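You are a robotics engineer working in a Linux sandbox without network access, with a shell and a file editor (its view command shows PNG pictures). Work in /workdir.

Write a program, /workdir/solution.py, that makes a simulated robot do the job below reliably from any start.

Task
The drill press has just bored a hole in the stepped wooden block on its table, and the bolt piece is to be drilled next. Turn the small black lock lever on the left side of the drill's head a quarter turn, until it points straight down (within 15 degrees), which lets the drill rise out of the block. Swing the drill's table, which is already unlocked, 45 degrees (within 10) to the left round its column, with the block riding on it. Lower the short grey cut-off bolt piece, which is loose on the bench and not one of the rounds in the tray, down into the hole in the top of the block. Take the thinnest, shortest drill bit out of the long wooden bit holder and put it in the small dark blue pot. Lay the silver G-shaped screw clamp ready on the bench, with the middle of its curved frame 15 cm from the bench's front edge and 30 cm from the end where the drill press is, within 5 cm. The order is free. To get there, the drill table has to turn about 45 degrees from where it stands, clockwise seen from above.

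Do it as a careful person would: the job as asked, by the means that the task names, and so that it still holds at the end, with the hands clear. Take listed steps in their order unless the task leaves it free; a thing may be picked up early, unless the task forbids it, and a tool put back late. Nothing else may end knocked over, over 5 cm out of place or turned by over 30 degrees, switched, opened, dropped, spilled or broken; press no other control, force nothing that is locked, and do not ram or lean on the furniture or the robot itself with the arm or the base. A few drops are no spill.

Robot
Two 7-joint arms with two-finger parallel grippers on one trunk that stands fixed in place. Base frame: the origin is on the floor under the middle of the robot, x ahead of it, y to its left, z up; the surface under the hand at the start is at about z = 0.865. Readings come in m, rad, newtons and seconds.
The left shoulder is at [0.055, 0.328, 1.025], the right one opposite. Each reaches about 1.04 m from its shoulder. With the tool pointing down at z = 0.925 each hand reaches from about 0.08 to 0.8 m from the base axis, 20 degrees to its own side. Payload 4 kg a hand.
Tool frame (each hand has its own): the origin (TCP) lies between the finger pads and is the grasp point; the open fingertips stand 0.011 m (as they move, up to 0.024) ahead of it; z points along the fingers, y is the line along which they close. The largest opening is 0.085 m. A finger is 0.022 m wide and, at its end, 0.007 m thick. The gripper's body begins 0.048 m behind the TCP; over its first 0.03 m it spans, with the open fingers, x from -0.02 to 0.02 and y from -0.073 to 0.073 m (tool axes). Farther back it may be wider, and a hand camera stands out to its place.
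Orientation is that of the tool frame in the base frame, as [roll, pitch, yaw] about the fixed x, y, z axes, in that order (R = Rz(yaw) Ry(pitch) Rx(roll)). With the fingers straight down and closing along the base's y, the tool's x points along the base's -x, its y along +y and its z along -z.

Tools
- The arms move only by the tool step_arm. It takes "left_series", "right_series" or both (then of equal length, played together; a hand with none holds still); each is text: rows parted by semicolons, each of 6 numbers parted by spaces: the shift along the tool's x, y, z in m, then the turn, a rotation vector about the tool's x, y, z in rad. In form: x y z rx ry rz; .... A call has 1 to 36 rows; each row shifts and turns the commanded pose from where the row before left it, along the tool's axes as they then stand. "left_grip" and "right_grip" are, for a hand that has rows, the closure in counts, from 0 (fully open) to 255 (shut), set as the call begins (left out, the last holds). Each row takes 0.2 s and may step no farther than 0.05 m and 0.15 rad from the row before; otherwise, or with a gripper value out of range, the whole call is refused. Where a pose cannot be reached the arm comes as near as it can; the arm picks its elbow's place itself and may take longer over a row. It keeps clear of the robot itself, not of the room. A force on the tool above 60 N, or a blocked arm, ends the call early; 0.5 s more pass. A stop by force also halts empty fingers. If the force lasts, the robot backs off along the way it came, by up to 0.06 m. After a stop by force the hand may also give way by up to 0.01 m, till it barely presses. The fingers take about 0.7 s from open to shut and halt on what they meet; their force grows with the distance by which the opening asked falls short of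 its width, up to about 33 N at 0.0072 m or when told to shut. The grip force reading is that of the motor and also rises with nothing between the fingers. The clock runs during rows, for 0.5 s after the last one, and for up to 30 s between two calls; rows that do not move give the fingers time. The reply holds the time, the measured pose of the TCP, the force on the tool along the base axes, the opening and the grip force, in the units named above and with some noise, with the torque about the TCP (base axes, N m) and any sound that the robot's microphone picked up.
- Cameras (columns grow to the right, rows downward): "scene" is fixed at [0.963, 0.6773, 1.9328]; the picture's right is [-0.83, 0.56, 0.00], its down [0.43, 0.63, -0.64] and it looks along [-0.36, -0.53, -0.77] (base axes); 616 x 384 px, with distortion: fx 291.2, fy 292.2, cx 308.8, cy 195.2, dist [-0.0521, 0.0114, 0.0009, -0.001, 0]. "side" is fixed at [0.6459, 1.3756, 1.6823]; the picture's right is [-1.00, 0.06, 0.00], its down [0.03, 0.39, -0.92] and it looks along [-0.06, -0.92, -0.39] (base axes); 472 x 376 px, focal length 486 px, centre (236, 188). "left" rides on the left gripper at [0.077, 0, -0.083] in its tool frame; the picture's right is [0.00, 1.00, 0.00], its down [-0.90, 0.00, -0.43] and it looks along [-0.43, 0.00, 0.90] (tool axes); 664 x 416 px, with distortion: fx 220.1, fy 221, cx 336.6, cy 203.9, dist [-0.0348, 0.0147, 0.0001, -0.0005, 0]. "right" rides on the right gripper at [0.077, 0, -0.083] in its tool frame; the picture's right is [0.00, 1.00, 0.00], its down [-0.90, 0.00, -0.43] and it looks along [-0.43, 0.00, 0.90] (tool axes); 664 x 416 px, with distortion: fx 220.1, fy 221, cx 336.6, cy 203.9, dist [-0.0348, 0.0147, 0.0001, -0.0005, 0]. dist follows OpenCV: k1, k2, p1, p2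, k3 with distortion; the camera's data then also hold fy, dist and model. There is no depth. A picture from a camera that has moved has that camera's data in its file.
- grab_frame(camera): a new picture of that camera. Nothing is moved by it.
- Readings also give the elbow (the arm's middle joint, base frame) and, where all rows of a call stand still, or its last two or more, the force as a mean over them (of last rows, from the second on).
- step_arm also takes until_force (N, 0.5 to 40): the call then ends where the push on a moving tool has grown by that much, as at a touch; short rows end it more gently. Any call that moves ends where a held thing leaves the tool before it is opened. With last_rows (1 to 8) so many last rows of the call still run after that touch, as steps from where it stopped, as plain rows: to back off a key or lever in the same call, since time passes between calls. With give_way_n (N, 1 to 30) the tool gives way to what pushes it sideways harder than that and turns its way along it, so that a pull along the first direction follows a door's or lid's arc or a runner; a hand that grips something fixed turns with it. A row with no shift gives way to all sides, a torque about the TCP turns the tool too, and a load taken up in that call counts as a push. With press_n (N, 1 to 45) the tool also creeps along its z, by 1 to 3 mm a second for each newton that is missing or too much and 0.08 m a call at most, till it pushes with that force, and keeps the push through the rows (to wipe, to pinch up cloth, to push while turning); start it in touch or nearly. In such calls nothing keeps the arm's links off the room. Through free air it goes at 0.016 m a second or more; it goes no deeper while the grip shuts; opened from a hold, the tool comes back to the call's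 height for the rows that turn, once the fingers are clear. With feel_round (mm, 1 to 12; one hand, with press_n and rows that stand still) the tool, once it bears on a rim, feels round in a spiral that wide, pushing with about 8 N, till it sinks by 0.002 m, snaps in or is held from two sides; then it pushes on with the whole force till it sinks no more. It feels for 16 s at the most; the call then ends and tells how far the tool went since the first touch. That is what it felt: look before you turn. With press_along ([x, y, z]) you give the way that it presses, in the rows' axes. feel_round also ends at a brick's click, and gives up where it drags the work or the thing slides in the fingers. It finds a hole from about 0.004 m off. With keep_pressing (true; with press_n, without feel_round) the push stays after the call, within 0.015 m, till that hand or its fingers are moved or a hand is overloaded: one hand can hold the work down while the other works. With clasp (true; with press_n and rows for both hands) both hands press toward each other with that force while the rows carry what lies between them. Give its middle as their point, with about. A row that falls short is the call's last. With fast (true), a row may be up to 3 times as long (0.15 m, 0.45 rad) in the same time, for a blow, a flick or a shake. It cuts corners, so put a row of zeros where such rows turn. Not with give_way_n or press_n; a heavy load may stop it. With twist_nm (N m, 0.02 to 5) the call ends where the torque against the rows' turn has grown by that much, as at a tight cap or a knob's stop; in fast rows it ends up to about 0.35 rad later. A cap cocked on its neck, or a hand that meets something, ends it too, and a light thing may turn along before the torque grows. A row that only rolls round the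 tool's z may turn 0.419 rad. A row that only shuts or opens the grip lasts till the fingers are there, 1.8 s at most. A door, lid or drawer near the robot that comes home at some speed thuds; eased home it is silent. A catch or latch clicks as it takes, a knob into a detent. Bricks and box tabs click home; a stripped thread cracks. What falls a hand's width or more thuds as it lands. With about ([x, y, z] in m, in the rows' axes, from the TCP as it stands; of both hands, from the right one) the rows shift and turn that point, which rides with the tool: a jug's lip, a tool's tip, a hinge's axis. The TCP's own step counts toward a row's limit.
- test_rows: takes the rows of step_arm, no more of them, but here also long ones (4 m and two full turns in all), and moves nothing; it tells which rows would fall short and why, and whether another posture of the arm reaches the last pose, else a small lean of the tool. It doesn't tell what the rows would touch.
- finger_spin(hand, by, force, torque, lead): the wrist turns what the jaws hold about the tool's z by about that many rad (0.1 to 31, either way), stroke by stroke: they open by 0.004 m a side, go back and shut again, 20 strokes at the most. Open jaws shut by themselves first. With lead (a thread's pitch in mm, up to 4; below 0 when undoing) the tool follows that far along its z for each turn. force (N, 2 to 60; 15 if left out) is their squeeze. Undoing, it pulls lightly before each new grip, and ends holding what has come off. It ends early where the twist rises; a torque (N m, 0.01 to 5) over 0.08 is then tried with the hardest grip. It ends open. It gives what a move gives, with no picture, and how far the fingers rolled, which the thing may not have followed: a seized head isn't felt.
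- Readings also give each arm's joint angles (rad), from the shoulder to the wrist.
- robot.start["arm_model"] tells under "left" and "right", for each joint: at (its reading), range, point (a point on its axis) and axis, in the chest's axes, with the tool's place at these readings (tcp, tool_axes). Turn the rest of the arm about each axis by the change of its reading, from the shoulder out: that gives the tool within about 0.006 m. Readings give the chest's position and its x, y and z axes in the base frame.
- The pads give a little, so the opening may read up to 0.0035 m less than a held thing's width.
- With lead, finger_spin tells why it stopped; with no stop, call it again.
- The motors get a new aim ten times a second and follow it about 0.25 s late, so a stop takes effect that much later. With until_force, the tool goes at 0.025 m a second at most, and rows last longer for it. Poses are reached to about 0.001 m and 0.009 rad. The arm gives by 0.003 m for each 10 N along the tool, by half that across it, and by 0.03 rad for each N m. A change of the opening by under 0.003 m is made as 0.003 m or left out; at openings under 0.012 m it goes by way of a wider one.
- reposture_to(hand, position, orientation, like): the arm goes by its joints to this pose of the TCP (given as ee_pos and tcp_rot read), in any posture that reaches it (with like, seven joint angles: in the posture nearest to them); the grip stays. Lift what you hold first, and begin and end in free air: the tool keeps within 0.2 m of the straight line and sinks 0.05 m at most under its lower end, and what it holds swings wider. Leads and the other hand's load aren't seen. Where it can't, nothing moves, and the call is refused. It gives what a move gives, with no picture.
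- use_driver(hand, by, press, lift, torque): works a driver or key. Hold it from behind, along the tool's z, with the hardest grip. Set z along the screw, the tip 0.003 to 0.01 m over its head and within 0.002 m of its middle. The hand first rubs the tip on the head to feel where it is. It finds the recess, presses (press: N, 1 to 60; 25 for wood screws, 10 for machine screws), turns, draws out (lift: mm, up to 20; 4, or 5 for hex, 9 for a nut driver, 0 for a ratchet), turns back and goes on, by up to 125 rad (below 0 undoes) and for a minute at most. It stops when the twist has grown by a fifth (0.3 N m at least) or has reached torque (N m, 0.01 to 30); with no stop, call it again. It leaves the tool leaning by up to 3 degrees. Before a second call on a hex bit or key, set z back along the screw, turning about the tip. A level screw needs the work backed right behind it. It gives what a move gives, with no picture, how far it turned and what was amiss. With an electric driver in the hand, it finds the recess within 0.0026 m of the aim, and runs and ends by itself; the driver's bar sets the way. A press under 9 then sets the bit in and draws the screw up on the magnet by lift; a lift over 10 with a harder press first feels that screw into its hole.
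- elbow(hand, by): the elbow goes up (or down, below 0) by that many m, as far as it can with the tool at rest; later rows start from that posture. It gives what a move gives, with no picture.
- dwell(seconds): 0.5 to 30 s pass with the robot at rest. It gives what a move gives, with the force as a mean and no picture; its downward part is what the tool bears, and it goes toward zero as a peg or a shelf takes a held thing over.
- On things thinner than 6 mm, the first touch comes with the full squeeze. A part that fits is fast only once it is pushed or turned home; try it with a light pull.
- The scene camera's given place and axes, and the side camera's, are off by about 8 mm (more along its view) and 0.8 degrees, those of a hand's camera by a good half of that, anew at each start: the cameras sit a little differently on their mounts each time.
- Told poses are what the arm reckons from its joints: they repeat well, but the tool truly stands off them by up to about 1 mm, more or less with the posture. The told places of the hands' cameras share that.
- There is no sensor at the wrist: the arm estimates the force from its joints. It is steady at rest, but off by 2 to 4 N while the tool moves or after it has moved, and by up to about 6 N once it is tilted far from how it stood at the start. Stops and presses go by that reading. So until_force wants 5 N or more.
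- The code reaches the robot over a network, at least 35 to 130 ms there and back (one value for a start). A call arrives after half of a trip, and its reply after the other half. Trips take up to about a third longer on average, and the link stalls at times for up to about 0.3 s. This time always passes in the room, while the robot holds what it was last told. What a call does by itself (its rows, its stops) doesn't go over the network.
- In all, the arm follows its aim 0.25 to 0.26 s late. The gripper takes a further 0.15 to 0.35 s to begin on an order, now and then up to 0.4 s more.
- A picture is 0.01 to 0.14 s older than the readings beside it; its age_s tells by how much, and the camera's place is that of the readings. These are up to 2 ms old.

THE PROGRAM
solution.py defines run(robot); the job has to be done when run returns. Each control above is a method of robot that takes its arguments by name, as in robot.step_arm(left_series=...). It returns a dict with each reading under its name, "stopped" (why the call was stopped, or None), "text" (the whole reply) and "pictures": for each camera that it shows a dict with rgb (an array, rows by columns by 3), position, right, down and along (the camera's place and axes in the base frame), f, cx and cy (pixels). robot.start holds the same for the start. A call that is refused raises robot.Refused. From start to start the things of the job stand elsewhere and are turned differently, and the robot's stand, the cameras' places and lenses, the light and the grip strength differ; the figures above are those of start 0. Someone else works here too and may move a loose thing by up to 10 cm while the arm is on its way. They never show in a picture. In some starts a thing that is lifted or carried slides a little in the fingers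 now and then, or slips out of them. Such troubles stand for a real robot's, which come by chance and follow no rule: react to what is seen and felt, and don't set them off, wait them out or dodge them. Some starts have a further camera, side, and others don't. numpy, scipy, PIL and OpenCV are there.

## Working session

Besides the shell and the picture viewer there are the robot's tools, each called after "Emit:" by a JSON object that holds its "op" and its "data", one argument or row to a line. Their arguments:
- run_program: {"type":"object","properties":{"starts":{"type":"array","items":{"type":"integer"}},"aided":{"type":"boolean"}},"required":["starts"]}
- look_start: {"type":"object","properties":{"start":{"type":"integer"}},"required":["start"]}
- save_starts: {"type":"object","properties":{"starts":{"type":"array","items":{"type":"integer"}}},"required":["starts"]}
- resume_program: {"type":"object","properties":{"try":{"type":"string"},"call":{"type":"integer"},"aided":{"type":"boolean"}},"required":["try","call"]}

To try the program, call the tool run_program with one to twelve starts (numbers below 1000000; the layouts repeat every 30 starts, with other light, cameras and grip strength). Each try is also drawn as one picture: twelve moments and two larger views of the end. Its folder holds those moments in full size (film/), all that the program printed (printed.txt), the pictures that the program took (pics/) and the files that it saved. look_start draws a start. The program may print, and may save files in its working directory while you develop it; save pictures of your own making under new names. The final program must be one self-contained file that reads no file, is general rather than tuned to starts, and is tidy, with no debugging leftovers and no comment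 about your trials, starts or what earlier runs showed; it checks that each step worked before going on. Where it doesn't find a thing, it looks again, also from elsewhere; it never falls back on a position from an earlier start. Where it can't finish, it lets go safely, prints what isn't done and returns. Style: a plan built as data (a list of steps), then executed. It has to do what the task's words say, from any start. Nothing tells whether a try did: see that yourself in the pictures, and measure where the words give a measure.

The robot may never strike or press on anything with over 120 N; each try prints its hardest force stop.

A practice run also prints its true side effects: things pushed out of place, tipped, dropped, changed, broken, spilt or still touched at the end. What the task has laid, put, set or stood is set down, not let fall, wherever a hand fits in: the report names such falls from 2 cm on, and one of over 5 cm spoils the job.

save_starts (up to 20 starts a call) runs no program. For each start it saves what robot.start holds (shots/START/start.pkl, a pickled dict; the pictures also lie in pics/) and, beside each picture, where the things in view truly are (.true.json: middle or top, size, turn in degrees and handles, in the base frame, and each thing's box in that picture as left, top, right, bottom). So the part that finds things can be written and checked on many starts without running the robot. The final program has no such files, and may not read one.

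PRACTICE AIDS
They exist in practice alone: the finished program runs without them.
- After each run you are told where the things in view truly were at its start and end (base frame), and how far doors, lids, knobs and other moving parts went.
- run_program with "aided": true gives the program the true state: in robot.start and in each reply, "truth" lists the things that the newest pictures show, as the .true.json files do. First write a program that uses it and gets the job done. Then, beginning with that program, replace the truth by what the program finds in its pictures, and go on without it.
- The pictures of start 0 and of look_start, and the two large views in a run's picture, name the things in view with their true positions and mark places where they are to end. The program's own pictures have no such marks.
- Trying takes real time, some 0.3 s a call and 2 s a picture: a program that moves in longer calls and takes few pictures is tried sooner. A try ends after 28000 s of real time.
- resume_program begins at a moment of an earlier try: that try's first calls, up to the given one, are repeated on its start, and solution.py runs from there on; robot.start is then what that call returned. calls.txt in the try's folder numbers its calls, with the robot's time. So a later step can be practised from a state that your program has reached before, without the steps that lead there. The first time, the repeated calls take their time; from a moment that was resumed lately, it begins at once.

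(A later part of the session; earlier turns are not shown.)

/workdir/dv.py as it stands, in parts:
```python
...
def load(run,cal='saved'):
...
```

```bash
cd /workdir && cat p1_arm.py
```

```text
# ---------------------------------------------------------------- arms

FULL_OPENING = 0.085
CAMERA_PLACE = np.array([0.077, 0.0, -0.083])
CAMERA_TILT = 25.5
HAND_BALLS = np.array([  # x, y, z in tool axes, radius
    [0, 0, -0.080, 0.034], [0, 0, -0.112, 0.041], [0, 0, -0.150, 0.044], [0, 0, -0.195, 0.048],
    [0, 0, -0.250, 0.060], [0.086, 0.006, -0.098, 0.022], [0.086, -0.006, -0.098, 0.022],
    [0.062, 0.026, -0.152, 0.028], [0.062, -0.026, -0.152, 0.028],
    [-0.036, 0.010, -0.097, 0.021], [-0.036, -0.010, -0.097, 0.021],
    [-0.036, 0.010, -0.117, 0.021], [-0.036, -0.010, -0.117, 0.021]])
FINGER_BALLS, LINK_BALLS = 6, 10
DETOURS = ((0, 0, 0), (0.08, 0.02, 0), (0.18, 0.05, 0), (0, 0.12, 0), (0.08, 0.24, 0), (0, 0, 0.1))  # up, home, back


def fingertip_reach(opening):
    """How far the fingertips stand ahead of the TCP."""
    return 0.024 - 0.013 * (opening / FULL_OPENING) ** 2


def hand_balls(opening):
    """Balls that cover the hand, those of the fingers first."""
    half, tip = opening / 2, fingertip_reach(opening)
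    finger = np.array([[0, half + 0.003, tip - 0.010, 0.011], [0, half + 0.005, tip - 0.028, 0.012],
                       [0, half + 0.016, tip - 0.050, 0.019], [0, 0.044 + 0.25 * half, -0.064, 0.022]])
    both = np.stack([finger, finger * [1, -1, 1, 1]], 1).reshape(-1, 4)
    return np.vstack([both, HAND_BALLS])


class Chain:
    """Kinematics of one arm, for many postures at a time."""

    def __init__(self, start, hand):
        model = start["arm_model"][hand]
        origin, axes = np.array(start["chest position"]), np.array(start["chest axes"])
        self.at = np.array(model["at"])
        self.low, self.high = np.array(model["range"]).T
        self.points = origin + np.array(model["point"] + [model["tcp"]]) @ axes
        self.axes = unit(np.array(model["axis"]) @ axes)
        self.tool = Rotation.from_matrix((np.array(model["tool_axes"]) @ axes).T).as_matrix()
        self.cross = np.array([np.cross(axis, -np.eye(3)) for axis in self.axes])
        lengths = norm(np.diff(self.points, axis=0))
        self.arm_length, self.hand_length = lengths[1:5].sum(), lengths[5:].sum()

    def slack(self, place, axes):
        """How much farther the wrist could be from the shoulder than it is in this pose."""
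        return self.arm_length - norm(place - self.hand_length * axes[..., 2] - self.points[1])

    def forward(self, q):
        """Points on the joints' axes and the TCP, the joints' axes, and the tool's axes."""
        change = np.atleast_2d(q) - self.at
        rotation = np.tile(np.eye(3), (len(change), 1, 1))
        points, axes = [np.tile(self.points[0], (len(change), 1))], []
        for i, cross in enumerate(self.cross):
            angle = change[:, i, None, None]
            axes.append(rotation @ self.axes[i])
            rotation = rotation @ (np.eye(3) + np.sin(angle) * cross + (1 - np.cos(angle)) * (cross @ cross))
            points.append(points[-1] + rotation @ (self.points[i + 1] - self.points[i]))
        return np.stack(points, 1), np.stack(axes, 1), rotation @ self.tool

    def solve(self, place, axes, q, rounds):
        """Least-norm inverse kinematics from the postures q; also gives what is left to go."""
        for done in range(rounds + 1):
            points, joint_axes, tool = self.forward(q)
            swing = Rotation.from_matrix(axes @ np.swapaxes(tool, 1, 2)).as_rotvec()
            error = np.hstack([place - points[:, 7], 0.3 * swing])
            if done == rounds:
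                return q, norm(error)
            rates = np.concatenate([np.cross(joint_axes, points[:, 7:] - points[:, :7]), 0.3 * joint_axes], 2)
            damping = (2e-5 + 0.1 * norm(error) ** 2)[:, None, None] * np.eye(6)
            step = rates @ np.linalg.solve(np.swapaxes(rates, 1, 2) @ rates + damping, error[..., None])
            q = np.clip(q + step[..., 0], self.low + 0.04, self.high - 0.04)

    def follow(self, q, place, axes, steps):
        """Postures along straight tool paths from q to these poses, and whether they get there."""
        points, _, tool = self.forward(q)
        swing = turn_between(tool, axes)
        path, reached = [], np.ones(len(q), bool)
        for part in np.linspace(0, 1, steps + 1)[1:]:
            q, left = self.solve(points[:, 7] + part * (place - points[:, 7]), tool @ turn(part * swing), q, 4)
            reached &= (left < 0.001) & (np.delete(np.minimum(q - self.low, self.high - q), 3, 1).min(1) > 0.06)
            path.append(q)
        return np.stack(path, 1), reached

    def balls(self, q, opening):
        """Centres and radii of balls that cover the hand and the moving links."""
        points, axes, tool = self.forward(q)
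        hand = hand_balls(opening)
        shoulder, elbow, wrist = points[:, 1], points[:, 3], points[:, 5]
        links = [(wrist + side * 0.025 * axes[:, 5], 0.058) for side in (-1, 1)]
        links += [(wrist + part * (elbow - wrist), 0.065) for part in (0.25, 0.5, 0.75)]
        links += [(elbow + side * 0.025 * axes[:, 3], 0.07) for side in (-1, 1)]
        links += [(elbow + part * (shoulder - elbow), 0.07) for part in (0.2, 0.4, 0.6)]
        centres = points[:, 7:] + hand[:, :3] @ np.swapaxes(tool, 1, 2)
        return (np.concatenate([centres, np.stack([c for c, _ in links], 1)], 1),
                np.r_[hand[:, 3], [r for _, r in links]])


@dataclass
class Way:
    """One way to do a move: a first pose, further poses joined by straight lines, and a cost."""
    poses: list
    cost: float = 0.0
    note: object = None


@dataclass(eq=False)
class Hold:
    """How a thing sits in the fingers. Its foot and the balls that cover it are given in the tool's axes.

    The thing stands as it should when the hand has this pitch. Each of the grasps that give this
    hold is the foot's place and the hand's azimuth in the thing's own frame, the hand's tilt, and a cost.
    """
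    name: str
    width: float
    foot: np.ndarray
    pitch: float
    balls: np.ndarray
    grasps: list
    cost: float = 0.0
    foot_is_free: bool = True

    opening = property(lambda self: self.width + 0.022)  # of the fingers, as they come to take the thing

    def pose(self, point, azimuth, tilt=0.0):
        """The tool's pose that has the thing's foot at this point."""
        axes = aim(azimuth, self.pitch + tilt)
        return point - axes @ self.foot, axes


@dataclass
class Limits:
    """The fingers' opening along a way, what they and their load may touch, what they hold, the least gap,
    the poses that the arm should be able to go on to, and whether the other arm is out of the way by then."""
    opening: float = None
    touch: tuple = ()
    hold: Hold = None
    margin: float = 0.004
    onward: tuple = ()
    alone: bool = False


class Arm:
    """One arm: plans postures that keep clear of the room's solids, and carries them out."""

    def __init__(self, cell, hand):
        self.cell, self.hand = cell, hand
        self.chain = Chain(cell.robot.start, hand)
        self.side = 1.0 if hand == "left" else -1.0
        self.shoulder = self.chain.points[1]
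        self.hold = None
        self.random = np.random.default_rng(0)
        self.mount = Mount()

    def read(self, name):
        return np.array(self.cell.reading[f"{self.hand}_{name}"], float)

    q = property(lambda self: self.read("joint angles"))
    place = property(lambda self: self.read("ee_pos"))
    axes = property(lambda self: Rotation.from_euler("xyz", self.read("tcp_rot")).as_matrix())
    opening = property(lambda self: float(self.read("grip_width")))
    other = property(lambda self: self.cell.arms[HANDS[self.hand == "left"]])
    foot = property(lambda self: self.place + self.axes @ self.hold.foot)
    has_slipped = property(lambda self: self.hold is not None and self.opening < self.hold.width / 2)

    def clearance(self, q, limits=Limits()):
        """Least gap between the arm in these postures and the room or the other arm."""
        shape, q = q.shape[:-1], q.reshape(-1, 7)
        hold = limits.hold or self.hold
        load = hold.balls if hold else np.zeros((0, 4))
        centres, radii = self.chain.balls(q, self.opening if limits.opening is None else limits.opening)
        points, _, tool = self.chain.forward(q)
        centres = np.concatenate([points[:, 7:] + load[:, :3] @ np.swapaxes(tool, 1, 2), centres], 1)
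        radii = np.r_[load[:, 3], radii]
        parts = {name: slice(len(load) + FINGER_BALLS, None) for name in limits.touch}
        parts.update({"tools": slice(-LINK_BALLS, None), self.hand: slice(2 - LINK_BALLS)})
        gap = np.full(len(q), 0.1)
        for name, solids in self.cell.room.items():
            part = parts.get(name, slice(None))
            for solid in solids:
                gap = np.minimum(gap, (solid.distance(centres[:, part]) - radii[part]).min(1))
        for centre, radius in () if limits.alone else self.other.body():
            gap = np.minimum(gap, (norm(centres - centre) - radii).min(1) - radius - 0.02)
        return gap.reshape(shape)

    def body(self):
        centres, radii = self.chain.balls(self.q, self.opening)
        return list(zip(centres[0], radii))

    def strain(self, path):
        """Cost of paths for nearing the joints' ends, a straight wrist or a twisted arm."""
        room = np.minimum(path - self.chain.low, self.chain.high - path)
        room[..., 3] = np.minimum(3 * (path[..., 3] - self.chain.low[3]), 2 * (self.chain.high[3] - path[..., 3]))
        cost = 4 * np.maximum(0.4 - room, 0).sum(-1) + np.maximum(0.25 - np.abs(path[..., 5]), 0)
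        cost += 0.08 * (path[..., [0, 2, 4, 6]] ** 2).sum(-1)
        return cost.max(1) + 0.3 * np.abs(np.diff(path, axis=1, prepend=path[:, :1])).max((1, 2))

    def seeds(self, places):
        """Random elbow-up postures that face these places."""
        q = np.array([0, 0.5, 0, 1.6, 0, 0.4, 0]) + self.random.normal(size=(len(places), 7)) * [
            0.4, 0.3, 0.7, 0.2, 0.9, 0.8, 1.0]
        q[:, 0] += np.radians(bearing(places - self.shoulder)) * self.chain.axes[0, 2]
        return np.clip(q, self.chain.low + 0.1, self.chain.high - 0.1)

    def trace(self, q, courses):
        """Postures along straight lines from each of q through its own list of poses, and whether they get there."""
        path, good = np.broadcast_to(q, (len(courses), 7))[:, None], np.ones(len(courses), bool)
        for poses in zip(*courses):
            places, axes = map(np.array, zip(*poses))
            points, _, tool = self.chain.forward(path[:, -1])
            swings = norm(turn_between(tool, axes))
            length = max(norm(places - points[:, 7]).max() / 0.025, swings.max() / 0.12)
            leg, reached = self.chain.follow(path[:, -1], places, axes, int(min(length, 22)) + 1)
            path, good = np.concatenate([path, leg], 1), good & reached & (swings < 2.7)
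        return path, good

    def price(self, q, ways, limits):
        """What it costs to go each way from its own first posture; infinite where it can't be done."""
        path, good = self.trace(q, [way.poses[1:] for way in ways])
        gap = np.full(len(ways), -1.0)
        if good.any():
            gap[good] = self.clearance(path[good], limits).min(1)
        cost = self.strain(path) + 60 * np.maximum(0.025 - gap, 0) + [way.cost for way in ways]
        good = gap > limits.margin
        if limits.onward and good.any():
            ahead, gets_there = self.trace(path[good, -1], [limits.onward] * good.sum())
            cost[good] += np.where(gets_there, 0.3 * self.strain(ahead), 4)
        return np.where(good, cost, np.inf)

    def rate(self, ways, limits):
        """For each way that this arm can go, in whatever posture, its cost, itself and its first posture."""
        tries = int(np.clip(400 // len(ways), 6, 40))
        places, axes = (np.repeat(part, tries, 0) for part in zip(*(way.poses[0] for way in ways)))
        q = self.seeds(places)
        q[::tries] = self.q
        q, left = self.chain.solve(places, axes, q, 25)
        which, q = np.flatnonzero(left < 0.001) // tries, q[left < 0.001]
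        if not len(q):
            return []
        cost = self.price(q, [ways[k] for k in which], limits) + 0.25 * np.abs(q - self.q).max(1)
        best = {}
        for i in np.argsort(cost)[:np.isfinite(cost).sum()]:
            best.setdefault(which[i], (float(cost[i]), ways[which[i]], q[i]))
        return list(best.values())

    def rank(self, ways, limits):
        """The few best ways, rated."""
        ways = [way for way in ways if all(self.chain.slack(*pose) > 0 for pose in way.poses)]
        ways, best = sorted(ways, key=lambda way: way.cost), []
        for first in range(0, len(ways), 50):
            if best and best[0][0] < ways[first].cost + 0.6:
                break
            best = sorted(best + self.rate(ways[first:first + 50], limits), key=lambda rated: rated[0])[:6]
        return best

    def detours(self, pose):
        """The pose itself, then poses above it, nearer to the shoulder and back along the fingers."""
        place, axes = pose
        home = unit(at_height(self.shoulder - place, 0))
        return [(place + up * UP + back * home - out * axes[:, 2], axes) for up, back, out in DETOURS]

    def keeps_clear(self, path, margin):
        """Whether paths keep this gap, or near their ends as much of it as they can; also gives their gaps."""
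        gap = self.clearance(path)
        tcp = self.chain.forward(path.reshape(-1, 7))[0][:, 7].reshape(len(path), -1, 3)
        ramps = [gap[:, [end]] + 0.2 * norm(tcp - tcp[:, [end]]) - 0.003 for end in (0, -1)]
        return (gap >= np.minimum(margin, np.minimum(*ramps))).all(1), gap

    def trip(self, ways, limits, detours):
        """The cheapest clear course of straight lines from here into one of the ways: its cost, poses and way."""
        trips = [([leave, enter, way.poses[0]], way) for way in ways for leave, enter in
                 product(self.detours((self.place, self.axes))[:detours], self.detours(way.poses[0])[:detours])]
        lead, good = self.trace(self.q, [course for course, _ in trips])
        trips, lead = [trip for trip, reached in zip(trips, good) if reached], lead[good]
        if not trips:
            return np.inf, None, None
        clear, gap = self.keeps_clear(lead, 0.012)
        length = [norm(np.diff([self.place] + [place for place, _ in course], axis=0)).sum() for course, _ in trips]
        cost = self.price(lead[:, -1], [way for _, way in trips], limits) + 0.3 * self.strain(lead)
        cost += np.array(length) + 40 * np.maximum(np.minimum(gap[:, [0, -1]].min(1), 0.04) - gap.min(1), 0)
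        cost[~clear] = np.inf
        return cost.min(), *trips[cost.argmin()]

    def swing_is_clear(self, first, second):
        """Whether the joints can run straight from one posture to another."""
        parts = np.linspace(0, 1, int(np.abs(second - first).max() / 0.05) + 3)[:, None]
        path = first + parts * (second - first)
        tcp = self.chain.forward(path)[0][:, 7]
        return (norm(tcp - tcp[0] - parts * (tcp[-1] - tcp[0])).max() < 0.16
                and tcp[:, 2].min() > min(tcp[0, 2], tcp[-1, 2]) - 0.035 and self.keeps_clear(path[None], 0.07)[0][0])

    def route(self, goal):
        """Postures that lead from here to the goal by clear swings of the joints, or none."""
        here = self.q
        if self.swing_is_clear(here, goal):
            return [goal]
        parts = self.random.uniform(size=(1200, 1))
        spread = self.random.normal(size=(1200, 7)) * self.random.uniform(0.1, 0.7, (1200, 1))
        stops = np.clip(here + parts * (goal - here) + spread, self.chain.low + 0.2, self.chain.high - 0.2)
        nodes = np.vstack([here, goal, stops[self.clearance(stops) > 0.085][:100]])
        lengths = norm(nodes[:, None] - nodes) + 0.8
        checked = set()
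        for _ in range(400):
            before = dijkstra(lengths, indices=1, return_predecessors=True)[1]
            if before[0] < 0:
                break
            chain = [0]
            while chain[-1] != 1:
                chain.append(before[chain[-1]])
            for a, b in zip(chain, chain[1:]):
                if (a, b) not in checked and not self.swing_is_clear(nodes[a], nodes[b]):
                    lengths[a, b] = lengths[b, a] = 0
                    break
                checked.add((a, b))
            else:
                return list(nodes[chain[1:]])
        return []

    def swing(self, posture):
        """Go to a posture by the joints; False if the robot refuses."""
        points, _, tool = self.chain.forward(posture)
        orientation = Rotation.from_matrix(tool[0]).as_euler("xyz")
        try:
            reply = self.cell.call("reposture_to", hand=self.hand, position=points[0, 7].tolist(),
                                   orientation=orientation.tolist(), like=posture.tolist())
        except self.cell.robot.Refused:
            return False
        if reply["stopped"]:
            raise Trouble(f"the {self.hand} arm was stopped: {reply['stopped']}")
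        return True

    def reposture(self, ways, limits):
        """Draw back into free air, and there swing the joints to a posture that suits one of the ways."""
        exits = self.detours((self.place, self.axes))
        path, good = self.trace(self.q, [[pose] for pose in exits])
        clear, gap = self.keeps_clear(path, 0.012)
        self.glide(exits[np.where(good & clear, gap[:, -1], -1).argmax()], contact=True)
        entries = [Way([pose, *way.poses], way.cost) for way in ways for pose in self.detours(way.poses[0])[1:]]
        postures = [(cost - 30 * self.clearance(q[None])[0], q) for cost, _, q in self.rank(entries, limits)]
        for _, posture in sorted(postures, key=lambda pair: pair[0])[:3]:
            stops = self.route(posture)
            if stops and all(self.swing(stop) for stop in stops):
                return

    def reach(self, ways, limits):
        """Go to the first pose of the best of these ways that can be got to, and give that way."""
        for leeway in (6.0 if self.hold else 2.5, 6.0, 30.0, 30.0):
            ranked = self.rank(ways, limits)
            if not ranked:
                continue
            best = [way for _, way, _ in ranked]
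            for detours, extra in ((1, 1.2), (len(DETOURS), leeway)):
                cost, course, way = self.trip(best, limits, detours)
                if cost < ranked[0][0] + extra:
                    with suppress(NoWay):
                        for pose in course:
                            if pose is course[-1] or norm(pose[0] - self.place) > 0.004:
                                self.glide(pose)
                        return way
                    break
            else:
                self.reposture(best, limits)
        raise NoWay(f"the {self.hand} arm finds no clear way")

    def step(self, rows, opening=None, **options):
        options[f"{self.hand}_series"] = ";".join(" ".join(f"{v:.5f}" for v in row) for row in rows)
        if opening is not None:
            options[f"{self.hand}_grip"] = int(round(255 * np.clip(1 - opening / FULL_OPENING, 0, 1)))
        return self.cell.call("step_arm", **options)

    def glide(self, *poses, pace=0.035, contact=False, **options):
        """Move the tool in straight lines through the poses, by at most pace in a row; True if nothing stopped it.

        Unless contact is expected, falling short of the last pose is trouble.
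        """
        place, axes, rows = self.place, self.axes, []
        for goal, goal_axes in poses:
            swing = turn_between(axes, goal_axes)
            count = int(max(norm(goal - place) / pace, norm(swing) / min(0.13, 5 * pace))) + 1
            rows += [np.r_[(goal - place) @ axes @ turn(swing * k / count), swing] / count for k in range(count)]
            place, axes = goal, goal_axes
        for first in range(0, len(rows), 36):
            stopped = self.step(rows[first:first + 36], **options)["stopped"]
            if stopped:
                break
        if self.hold and "left the tool" in (stopped or ""):
            return self.glide(poses[-1], pace=pace, contact=contact, **options)
        if not contact and (norm(self.place - place) > 0.012 or norm(turn_between(self.axes, axes)) > 0.08):
            raise Trouble(f"the {self.hand} arm was stopped: {stopped}") if stopped else NoWay("a pose is out of reach")
        return not stopped

    def shift(self, by, **options):
        return self.glide((self.place + by, self.axes), contact=True, **options)

    def feel(self, pose, force, pace=0.004):
        """Move slowly to a pose, or till something is touched; gives how far the tool still is from it."""
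        self.glide(pose, pace=pace, contact=True, until_force=force)
        return norm(self.place - pose[0])

    def grip(self, opening):
        """Set the fingers' opening, and give the opening that they come to."""
        if abs(self.opening - opening) > 0.002 or not opening:
            self.step([np.zeros(6)], opening)
        return self.opening

    def look(self):
        """A new picture from this hand's camera."""
        self.cell.call("dwell", seconds=0.5)
        picture = self.cell.call("grab_frame", camera=self.hand)["pictures"][self.hand]
        shot = Shot(picture, self.mount, (self.place, self.axes), self.opening, self.other.body())
        self.mount.add(shot)
        return shot

    def observe(self, ways):
        self.reach(ways, VIEWING)
        if not self.hold:
            self.grip(FULL_OPENING)
        return self.look()


VIEWING = Limits(FULL_OPENING, margin=0.02)


def vantages(target, distance, azimuth, pitch, leeway=1.0):
    """Ways to get a hand's camera to see the target from about this distance, along about this direction."""
    ways = []
    for scale, aside, steeper in product((1, 0.85, 1.2, 1.45), (0, -15, 15, -35, 35, -60, 60), (0, -12, 12, 25)):
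        sight = azimuth + leeway * aside, pitch + leeway * steeper
        axes = aim(sight[0], sight[1] - CAMERA_TILT + 6)
        camera = target - scale * distance * aim(*sight)[:, 2]
        cost = 4 * abs(scale - 1) + abs(aside) / 30 + abs(steeper) / 14
        ways.append(Way([(camera - axes @ CAMERA_PLACE, axes)], cost))
    return ways
```

```bash
cd /workdir && ls runs | tr '\n' ' ' | fold -w 200; echo; for d in runs/0[34]*; do [ -f $d/log.txt ] && if ! grep -q "DROPPING" $d/log.txt && grep -q "MOVED bit" $d/log.txt; then echo "== $d"; grep "MOVED bit" $d/log.txt | head -4 | cut -c1-150; fi; done | head -120
```

```text
003_start0 004_start0 005_start0 006_start0 007_start0 008_start0 009_start0 009_start10 009_start17 010_start0 011_start0 012_start0 013_start0 014_start0 015_start1 015_start2 015_start3 015_start4 
015_start5 015_start6 016_start0 016_start18 016_start26 016_start7 017_start23 017_start26 017_start3 017_start7 018_start38 018_start39 018_start41 019_start39 020_start12 020_start16 021_start60 02
1_start61 021_start62 021_start63 021_start64 021_start65 021_start66 021_start67 021_start68 021_start70 022_start66 023_start66 024_start66 025_start66 026_start66 027_start66 028_start62 029_start6
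2 030_start62 031_start62 032_start66 033_start64 034_start11 034_start12 034_start13 034_start14 034_start15 035_start14 036_start14 037_start14 038_start14 039_start14 040_start15 041_start15 042_st
art13 043_start16 043_start17 043_start18 043_start19 043_start22 044_start18 044_start20 044_start21 044_start23 044_start24 045_start25 045_start26 045_start27 045_start28 045_start29 046_start10 04
6_start2 046_start4 046_start5 046_start6 047_start0 047_start1 047_start3 047_start7 048_start101 048_start102 048_start103 048_start98 048_start99 049_start101 049_start98 050_start0 050_start1 050_
start14 050_start15 050_start3 051_start14 052_start14 
== runs/034_start11
[313 609s]   MOVED bit [ 0.865 -0.016  0.909] -> [ 0.852 -0.016  0.898] tilt 157 yaw 10.0
== runs/034_start12
[163 328s]   MOVED bit [0.679 0.192 0.91 ] -> [0.673 0.202 0.898] tilt 159 yaw -24.0
== runs/034_start13
[277 544s]   MOVED bit [ 0.816 -0.091  0.909] -> [ 0.805 -0.084  0.897] tilt 155 yaw 16.0
== runs/034_start14
[355 734s]   MOVED bit [0.814 0.14  0.909] -> [0.817 0.15  0.898] tilt 160 yaw 2.0
== runs/034_start15
[231 489s]   MOVED bit [1.013 0.061 0.904] -> [1.004 0.062 0.897] tilt 155 yaw 48.0
== runs/043_start16
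[232 495s]   MOVED bit [0.716 0.232 0.909] -> [0.713 0.233 0.899] tilt 172 yaw -1.0
[233 497s]   MOVED bit [0.713 0.233 0.899] -> [0.702 0.23  0.897] tilt 153 yaw -4.0
== runs/043_start17
[167 364s]   MOVED bit [ 0.778 -0.073  0.909] -> [ 0.784 -0.075  0.899] tilt 168 yaw -7.0
[168 365s]   MOVED bit [ 0.784 -0.075  0.899] -> [ 0.79  -0.08   0.897] tilt 155 yaw -5.0
== runs/043_start18
[167 346s]   MOVED bit [0.746 0.07  0.909] -> [0.748 0.084 0.897] tilt 156 yaw -12.0
== runs/043_start19
[194 389s]   MOVED bit [0.773 0.21  0.909] -> [0.782 0.202 0.898] tilt 158 yaw -23.0
== runs/043_start22
[231 527s]   MOVED bit [0.874 0.251 0.91 ] -> [0.888 0.25  0.897] tilt 156 yaw 30.0
== runs/044_start18
[167 331s]   MOVED bit [0.747 0.071 0.909] -> [0.747 0.071 0.9  ] tilt 180 yaw -11.0
== runs/044_start20
[169 343s]   MOVED bit [ 0.834 -0.096  0.91 ] -> [ 0.83  -0.089  0.899] tilt 163 yaw 15.0
== runs/044_start21
[166 327s]   MOVED bit [ 0.829 -0.128  0.91 ] -> [ 0.841 -0.127  0.897] tilt 156 yaw -22.0
== runs/044_start23
[169 335s]   MOVED bit [1.004 0.071 0.936] -> [1.007 0.088 0.896] tilt 151 yaw 58.0
== runs/044_start24
[170 343s]   MOVED bit [0.821 0.094 0.909] -> [0.834 0.096 0.897] tilt 155 yaw -8.0
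== runs/045_start25
[164 335s]   MOVED bit [ 0.999 -0.082  0.905] -> [ 1.003 -0.08   0.891] tilt 133 yaw 41.0
== runs/045_start26
[167 342s]   MOVED bit [1.001 0.075 0.936] -> [1.021 0.065 0.897] tilt 154 yaw 61.0
== runs/045_start27
[166 347s]   MOVED bit [0.833 0.101 0.909] -> [0.83  0.089 0.897] tilt 156 yaw 15.0
== runs/045_start28
[164 327s]   MOVED bit [0.812 0.185 0.91 ] -> [0.813 0.185 0.9  ] tilt 178 yaw 11.0
== runs/045_start29
[169 351s]   MOVED bit [ 0.95  -0.12   0.906] -> [ 0.939 -0.112  0.897] tilt 152 yaw 27.0
== runs/046_start10
[238 443s]   MOVED bit [1.056 0.25  0.906] -> [1.047 0.246 0.896] tilt 151 yaw 41.0
== runs/046_start2
[174 350s]   MOVED bit [1.005 0.129 0.908] -> [0.995 0.126 0.896] tilt 149 yaw 32.0
== runs/046_start4
[200 412s]   MOVED bit [ 0.967 -0.069  0.905] -> [ 0.966 -0.065  0.898] tilt 158 yaw 81.0
== runs/046_start5
[282 585s]   MOVED bit [0.885 0.262 0.908] -> [0.886 0.262 0.9  ] tilt 180 yaw 56.0
== runs/046_start6
[168 337s]   MOVED bit [1.031 0.133 0.908] -> [1.021 0.131 0.897] tilt 156 yaw 29.0
== runs/049_start101
[165 343s]   MOVED bit [ 0.868 -0.012  0.909] -> [ 0.868 -0.011  0.9  ] tilt 179 yaw 11.0
== runs/049_start98
[187 398s]   MOVED bit [0.821 0.023 0.91 ] -> [0.821 0.023 0.9  ] tilt 180 yaw -11.0
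```

```bash
cd /workdir && for d in runs/050*; do echo "== $d"; grep -E "DROPPING|MOVED bit" $d/log.txt | head -4 | cut -c1-170; done; cat runs/051*/printed.txt | head -40; cat runs/052*/printed.txt | head -40; cat driver.py build.sh
```

```text
== runs/050_start0
[69 137s] DROPPING bit holder [0.9076 0.4334 0.915 ]
== runs/050_start1
[70 144s] DROPPING bit holder [0.9404 0.3362 0.955 ]
[111 215s]   MOVED bit [0.879 0.337 0.866] -> [ 0.905 -0.005  0.866] tilt 90 yaw 20.0
[230 447s]   MOVED bit [0.898 0.002 0.866] -> [ 0.831 -0.026  0.866] tilt 90 yaw -167.0
[435 816s]   MOVED bit [0.775 0.004 0.877] -> [0.774 0.005 0.866] tilt 90 yaw -132.0
== runs/050_start14
[71 148s] DROPPING bit holder [0.8392 0.287  0.965 ]
[142 265s]   MOVED bit [0.832 0.243 0.866] -> [0.841 0.234 0.866] tilt 90 yaw -53.0
[143 266s]   MOVED bit [0.841 0.234 0.866] -> [0.845 0.227 0.866] tilt 90 yaw -54.0
[167 308s]   MOVED bit [0.844 0.229 0.866] -> [0.788 0.3   0.866] tilt 90 yaw 134.0
== runs/050_start15
[69 143s] DROPPING bit holder [0.9138 0.4349 0.91  ]
[109 213s]   MOVED bit [0.851 0.437 0.866] -> [0.857 0.474 0.866] tilt 90 yaw -97.0
== runs/050_start3
[69 141s] DROPPING bit holder [0.8303 0.0868 0.965 ]
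[136 248s]   MOVED bit [0.831 0.132 0.866] -> [0.865 0.175 0.866] tilt 90 yaw -151.0
60 0.031 6 skew cost 1.3 z 0.0 -0.9 -0.8 F 3.3 2.9 w 0.0029 0.0029 0.0029 ([0.827, 0.245, 0.912], 91) ([0.829, 0.245, 0.914], 91)
75 0.032 6 skew cost 2.7 z -0.5 -0.6 2.2 F 1.7 2.7 w 0.0 0.0 0.0 ([0.827, 0.245, 0.866], 90) ([0.827, 0.245, 0.866], 90)
46 0.03 6 skew cost 1.3 z -0.2 -0.8 -0.6 F 1.6 0.7 w 0.0029 0.0029 0.0029 ([0.827, 0.245, 0.912], 90) ([0.826, 0.246, 0.913], 90)
112 0.054 6 skew cost 2.7 z -0.2 -0.7 2.0 F 1.3 2.9 w 0.0 0.0 0.0 ([0.826, 0.248, 0.866], 90) ([0.826, 0.248, 0.866], 90)
112 0.05 6 skew cost 0.0 z -0.5 -0.6 -0.4 F 0.8 0.2 w 0.0029 0.0 0.0 ([0.797, 0.238, 0.867], 90) ([0.797, 0.239, 0.866], 90)
60 0.031 10 skew cost 2.7 z -0.5 -0.6 -0.4 F 8.0 8.1 w 0.0029 0.0029 0.0 ([0.796, 0.236, 0.904], 90) ([0.806, 0.225, 0.866], 90)
112 0.05 10 skew cost 2.7 z -0.3 -0.6 1.6 F 8.0 9.2 w 0.0 0.0 0.0 ([0.802, 0.218, 0.866], 90) ([0.802, 0.218, 0.866], 90)
46 0.03 10 skew cost 0.0 z -0.2 -0.5 -0.4 F 0.2 1.0 w 0.0 0.0 0.0 ([0.847, 0.298, 0.866], 90) ([0.847, 0.298, 0.866], 90)
60 0.031 skew 20 twice 0 z -0.9 -0.7 w 0.0029 0.0029 0 the bit slipped out of the fingers
46 0.03 skew 0 twice 0 z -0.7 -0.7 w 0.0029 0.0029 0 the bit slipped out of the fingers
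90 0.064 skew 0 twice 0 z -0.5 2.2 w 0.0 0.0 0 
90 0.064 skew 20 twice 0 z -0.4 1.9 w 0.0 0.0 0 
90 0.064 skew 40 twice 0 z 2.4 2.5 w 0.0 0.0 0 
97 0.057 skew 0 twice 0 z -0.5 1.9 w 0.0 0.0 0 
112 0.052 skew 0 twice 0 z 11.6 11.9 w 0.0177 0.008 0 the bit slipped out of the fingers
120 0.054 skew 0 twice 0 z -0.5 -0.3 w 0.0029 0.0 0 
120 0.054 skew 20 twice 0 z -0.6 -0.3 w 0.0029 0.0 0 
60 0.031 skew 0 twice 0 z 0.1 0.4 w 0.0029 0.0 0 
60 0.031 skew 20 twice 0 z 0.0 0.2 w 0.0029 0.0029 0 the bit slipped out of the fingers
46 0.03 skew 20 twice 0 z 0.1 0.3 w 0.0029 0.0029 0.0029 [0. 0. 1.]
75 0.032 skew 0 twice 0 z -0.3 2.0 w 0.0 0.0 0 
112 0.052 skew 20 twice 1 z -0.5 -0.3 w 0.0029 0.0 0 
120 0.054 skew 20 twice 1 z -0.3 -0.1 w 0.0029 0.0 0 
90 0.064 skew 0 twice 0 z -0.2 0.2 w 0.0029 0.0029 0 the bit slipped out of the fingers
import sys,os; sys.path.insert(0,'/workdir')
import dev
def run(robot):
    dev.TRACK[0]=False
    dev.run(robot)
#!/bin/sh
cd /workdir && cat p0_head.py p1_arm.py p2_cell.py p3_cam.py p4_fit.py p5_things.py p6_scene.py p7_job.py p8_plan.py > solution.py
```

View /workdir/start0/pics/000_scene.png

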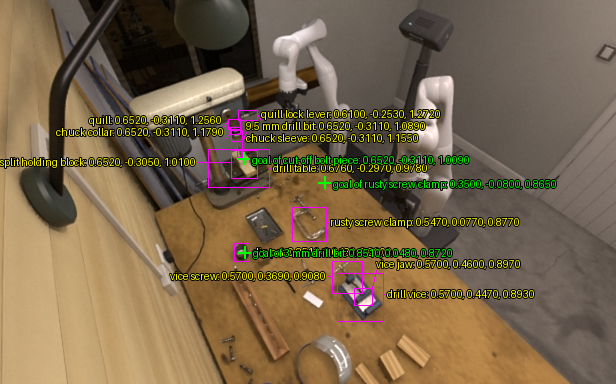

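```bash
cd /workdir && sed -n 1,200p runs/050_start0/log.txt | grep -nE "note|DROP|=====" | head -30 | cut -c1-170; grep -A8 DROPPING runs/050_start0/log.txt | cut -c1-150; python -c "
import json
t=json.load(open('shots/0/pics/000_scene.true.json')) if __import__('os').path.exists('shots/0/pics/000_scene.true.json') else None
for x in (t if isinstance(t,list) else t.get('things',t)): print(x['name'],x.get('centre',x.get('top')),x.get('size'),x.get('yaw'))
"
```

```text
1:[0 0s] DROPS {'bit': [['holder', -0.003, -0.003, 0.05]], 'only': ['find', 'put']}
2:[0 0s] ===== find the bench
5:[4 2s] ===== find the things
48:[41 60s]   note drill [ 0.7805 -0.2999  0.865 ] -0.1  err [-0.5  0.1] now 0.0 cpu0.0
49:[41 60s]   note table [ 0.7805 -0.2999  0.865 ] -0.1  err [-0.5  0.1] now 0.0 cpu0.0
50:[41 60s]   note head [ 0.6386 -0.2366  1.27  ] -0.1  true pivot [0.635, -0.262, 1.272] now 90.0 cpu0.0
51:[41 60s]   note block [ 0.6505 -0.2996  1.033 ] -0.1  err [-1.5 11.4] true [ 0.652 -0.311  1.009] yaw -90.0 tilt None cpu0.0
53:[41 60s]   note holder [0.911  0.4367 0.865 ] -0.2  err [1.  0.7] true [0.91  0.436 0.903] yaw 30.0 tilt 180 cpu0.0
55:[41 60s]   note clamp [0.5474 0.08   0.865 ] -1.7  err [0.4 3. ] true [0.547 0.077 0.877] yaw -91.0 tilt 0 cpu0.0
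57:[41 60s]   note pot [0.8512 0.0479 0.865 ] 0.0  err [ 0.2 -0.1] true [0.851 0.048 0.89 ] yaw 48.0 tilt 0 cpu0.0
59:[41 60s]   note bolt [ 0.6533 -0.1803  0.865 ] 0.0  err [-2.7  2.7] true [ 0.656 -0.183  0.878] yaw -9.0 tilt 0 cpu0.0
60:[41 60s]   note bit [0.911  0.4367 0.873 ] -0.2  err [1.  0.7] true [0.91  0.436 0.903] yaw 30.0 tilt 180 cpu0.0
61:[41 60s] ===== put the bit in the pot
74:[51 102s]   note pot [0.8511 0.0482 0.865 ] 0.0  err [0.1 0.2] true [0.851 0.048 0.89 ] yaw 48.0 tilt 0 cpu0.0
86:[59 114s]   note holder [0.9106 0.4364 0.865 ] -0.1  err [0.6 0.4] true [0.91  0.436 0.903] yaw 30.0 tilt 180 cpu0.0
87:[59 114s]   note bit [0.9106 0.4364 0.873 ] -0.1  err [0.6 0.4] true [0.91  0.436 0.903] yaw 30.0 tilt 180 cpu0.0
96:[64 126s]   note bit [0.91   0.4365 0.873 ] -0.1  err [0.  0.5] true [0.91  0.436 0.903] yaw 30.0 tilt 180 cpu0.0
101:[67 132s]   note bit [0.9102 0.4356 0.873 ] -0.1  err [ 0.2 -0.4] true [0.91  0.436 0.903] yaw 30.0 tilt 180 cpu0.0
105:[69 137s] DROPPING bit holder [0.9076 0.4334 0.915 ]
116:[73 143s]   note bit [0.9071 0.4333 0.865 ] -0.1 FALLEN err [-65.9   3.3] true [0.973 0.43  0.866] yaw -150.0 tilt 90 cpu0.0
119:[75 145s] ===== put the bit in the pot
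132:[84 157s]   note holder [0.9103 0.4363 0.865 ] -0.0  err [-62.7   6.3] true [0.973 0.43  0.866] yaw 30.0 tilt 90 cpu0.0
152:[100 180s]   note bit [0.9726 0.431  0.865 ] 120.6 FALLEN err [-0.4  1. ] true [0.973 0.43  0.866] yaw 30.0 tilt 90 cpu0.0
156:[100 180s] ===== put the bit in the pot
168:[108 193s]   note holder [0.9103 0.4362 0.865 ] -0.2  err [-62.7   6.2] true [0.973 0.43  0.866] yaw 30.0 tilt 90 cpu0.0
178:[116 206s]   note bit [0.9726 0.4309 0.865 ] 120.5 FALLEN err [-0.4  0.9] true [0.973 0.43  0.866] yaw 30.0 tilt 90 cpu0.0
182:[116 206s] ===== put the bit in the pot
194:[124 216s]   note holder [0.9104 0.4361 0.865 ] -0.0  err [-62.6   6.1] true [0.973 0.43  0.866] yaw 30.0 tilt 90 cpu0.0
[69 137s] DROPPING bit holder [0.9076 0.4334 0.915 ]
[70 138s]   HELD bit [-22.  -0.  33.] vs foot [-0.  1. 30.] tilt 179 yaw 35.0 w 0.0028 T 
[70 138s] step l [0.8989 0.4385 0.9841] F [-0.7 -1.2 -1.2] w 0.0028 f29   
[71 139s]   HELD bit [-22.  -0.  33.] vs foot [-0.  0. 30.] tilt 179 yaw 35.0 w 0.0028 T 
[71 139s] step l [0.898  0.439  0.9825] F [-1.6 -0.3 -1.7] w 0.0028 f29   
[71 139s]   reach l 24 ways az -30 p 42 cost 0.0 q [-0.2  1.1  0.5  0.7  1.9 -1.1 -1.9] cpu0.1
[72 141s]   HELD bit [-33.   0.  44.] vs foot [-0. -0. 15.] tilt 180 yaw 35.0 w 0.0301 T 
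[72 141s] step l [0.8981 0.439  0.9826] F [-1.8 -0.5 -0.5] w 0.0301 f0 {'left_grip': 165}  
[73 143s]   HELD bit [-41. -31. 129.] vs foot [ 66.  -3. -48.] tilt 90 yaw -150.0 w 0.0000 T 
quill lock lever [0.61, -0.253, 1.272] None None
drill table [0.676, -0.297, 0.978] None None
cut-off bolt piece [0.656, -0.183, 0.878] [0.01, 0.01, 0.027] -9.0
holding block bore [0.652, -0.311, 1.009] [0.01, 0.01] -90.0
3 mm drill bit [0.91, 0.436, 0.903] [0.003, 0.003, 0.061] 30.0
dip pot [0.851, 0.048, 0.89] [0.052, 0.052, 0.05] 48.0
rusty screw clamp [0.547, 0.077, 0.877] [0.16, 0.099, 0.025] -91.0
workbench [0.65, 0.54, 0.865] [1.44, 0.84] -90.0
chuck sleeve [0.652, -0.311, 1.155] None None
9.5 mm drill bit [0.652, -0.311, 1.089] [0.01, 0.01, 0.13] -90.0
chuck collar [0.652, -0.311, 1.179] None None
vice screw [0.57, 0.369, 0.908] None None
quill [0.652, -0.311, 1.256] None None
split holding block [0.652, -0.305, 1.01] [0.172, 0.052, 0.047] -90.0
vice jaw [0.57, 0.46, 0.897] None None
drill vice [0.57, 0.447, 0.893] [0.145, 0.1, 0.056] -90.0
```

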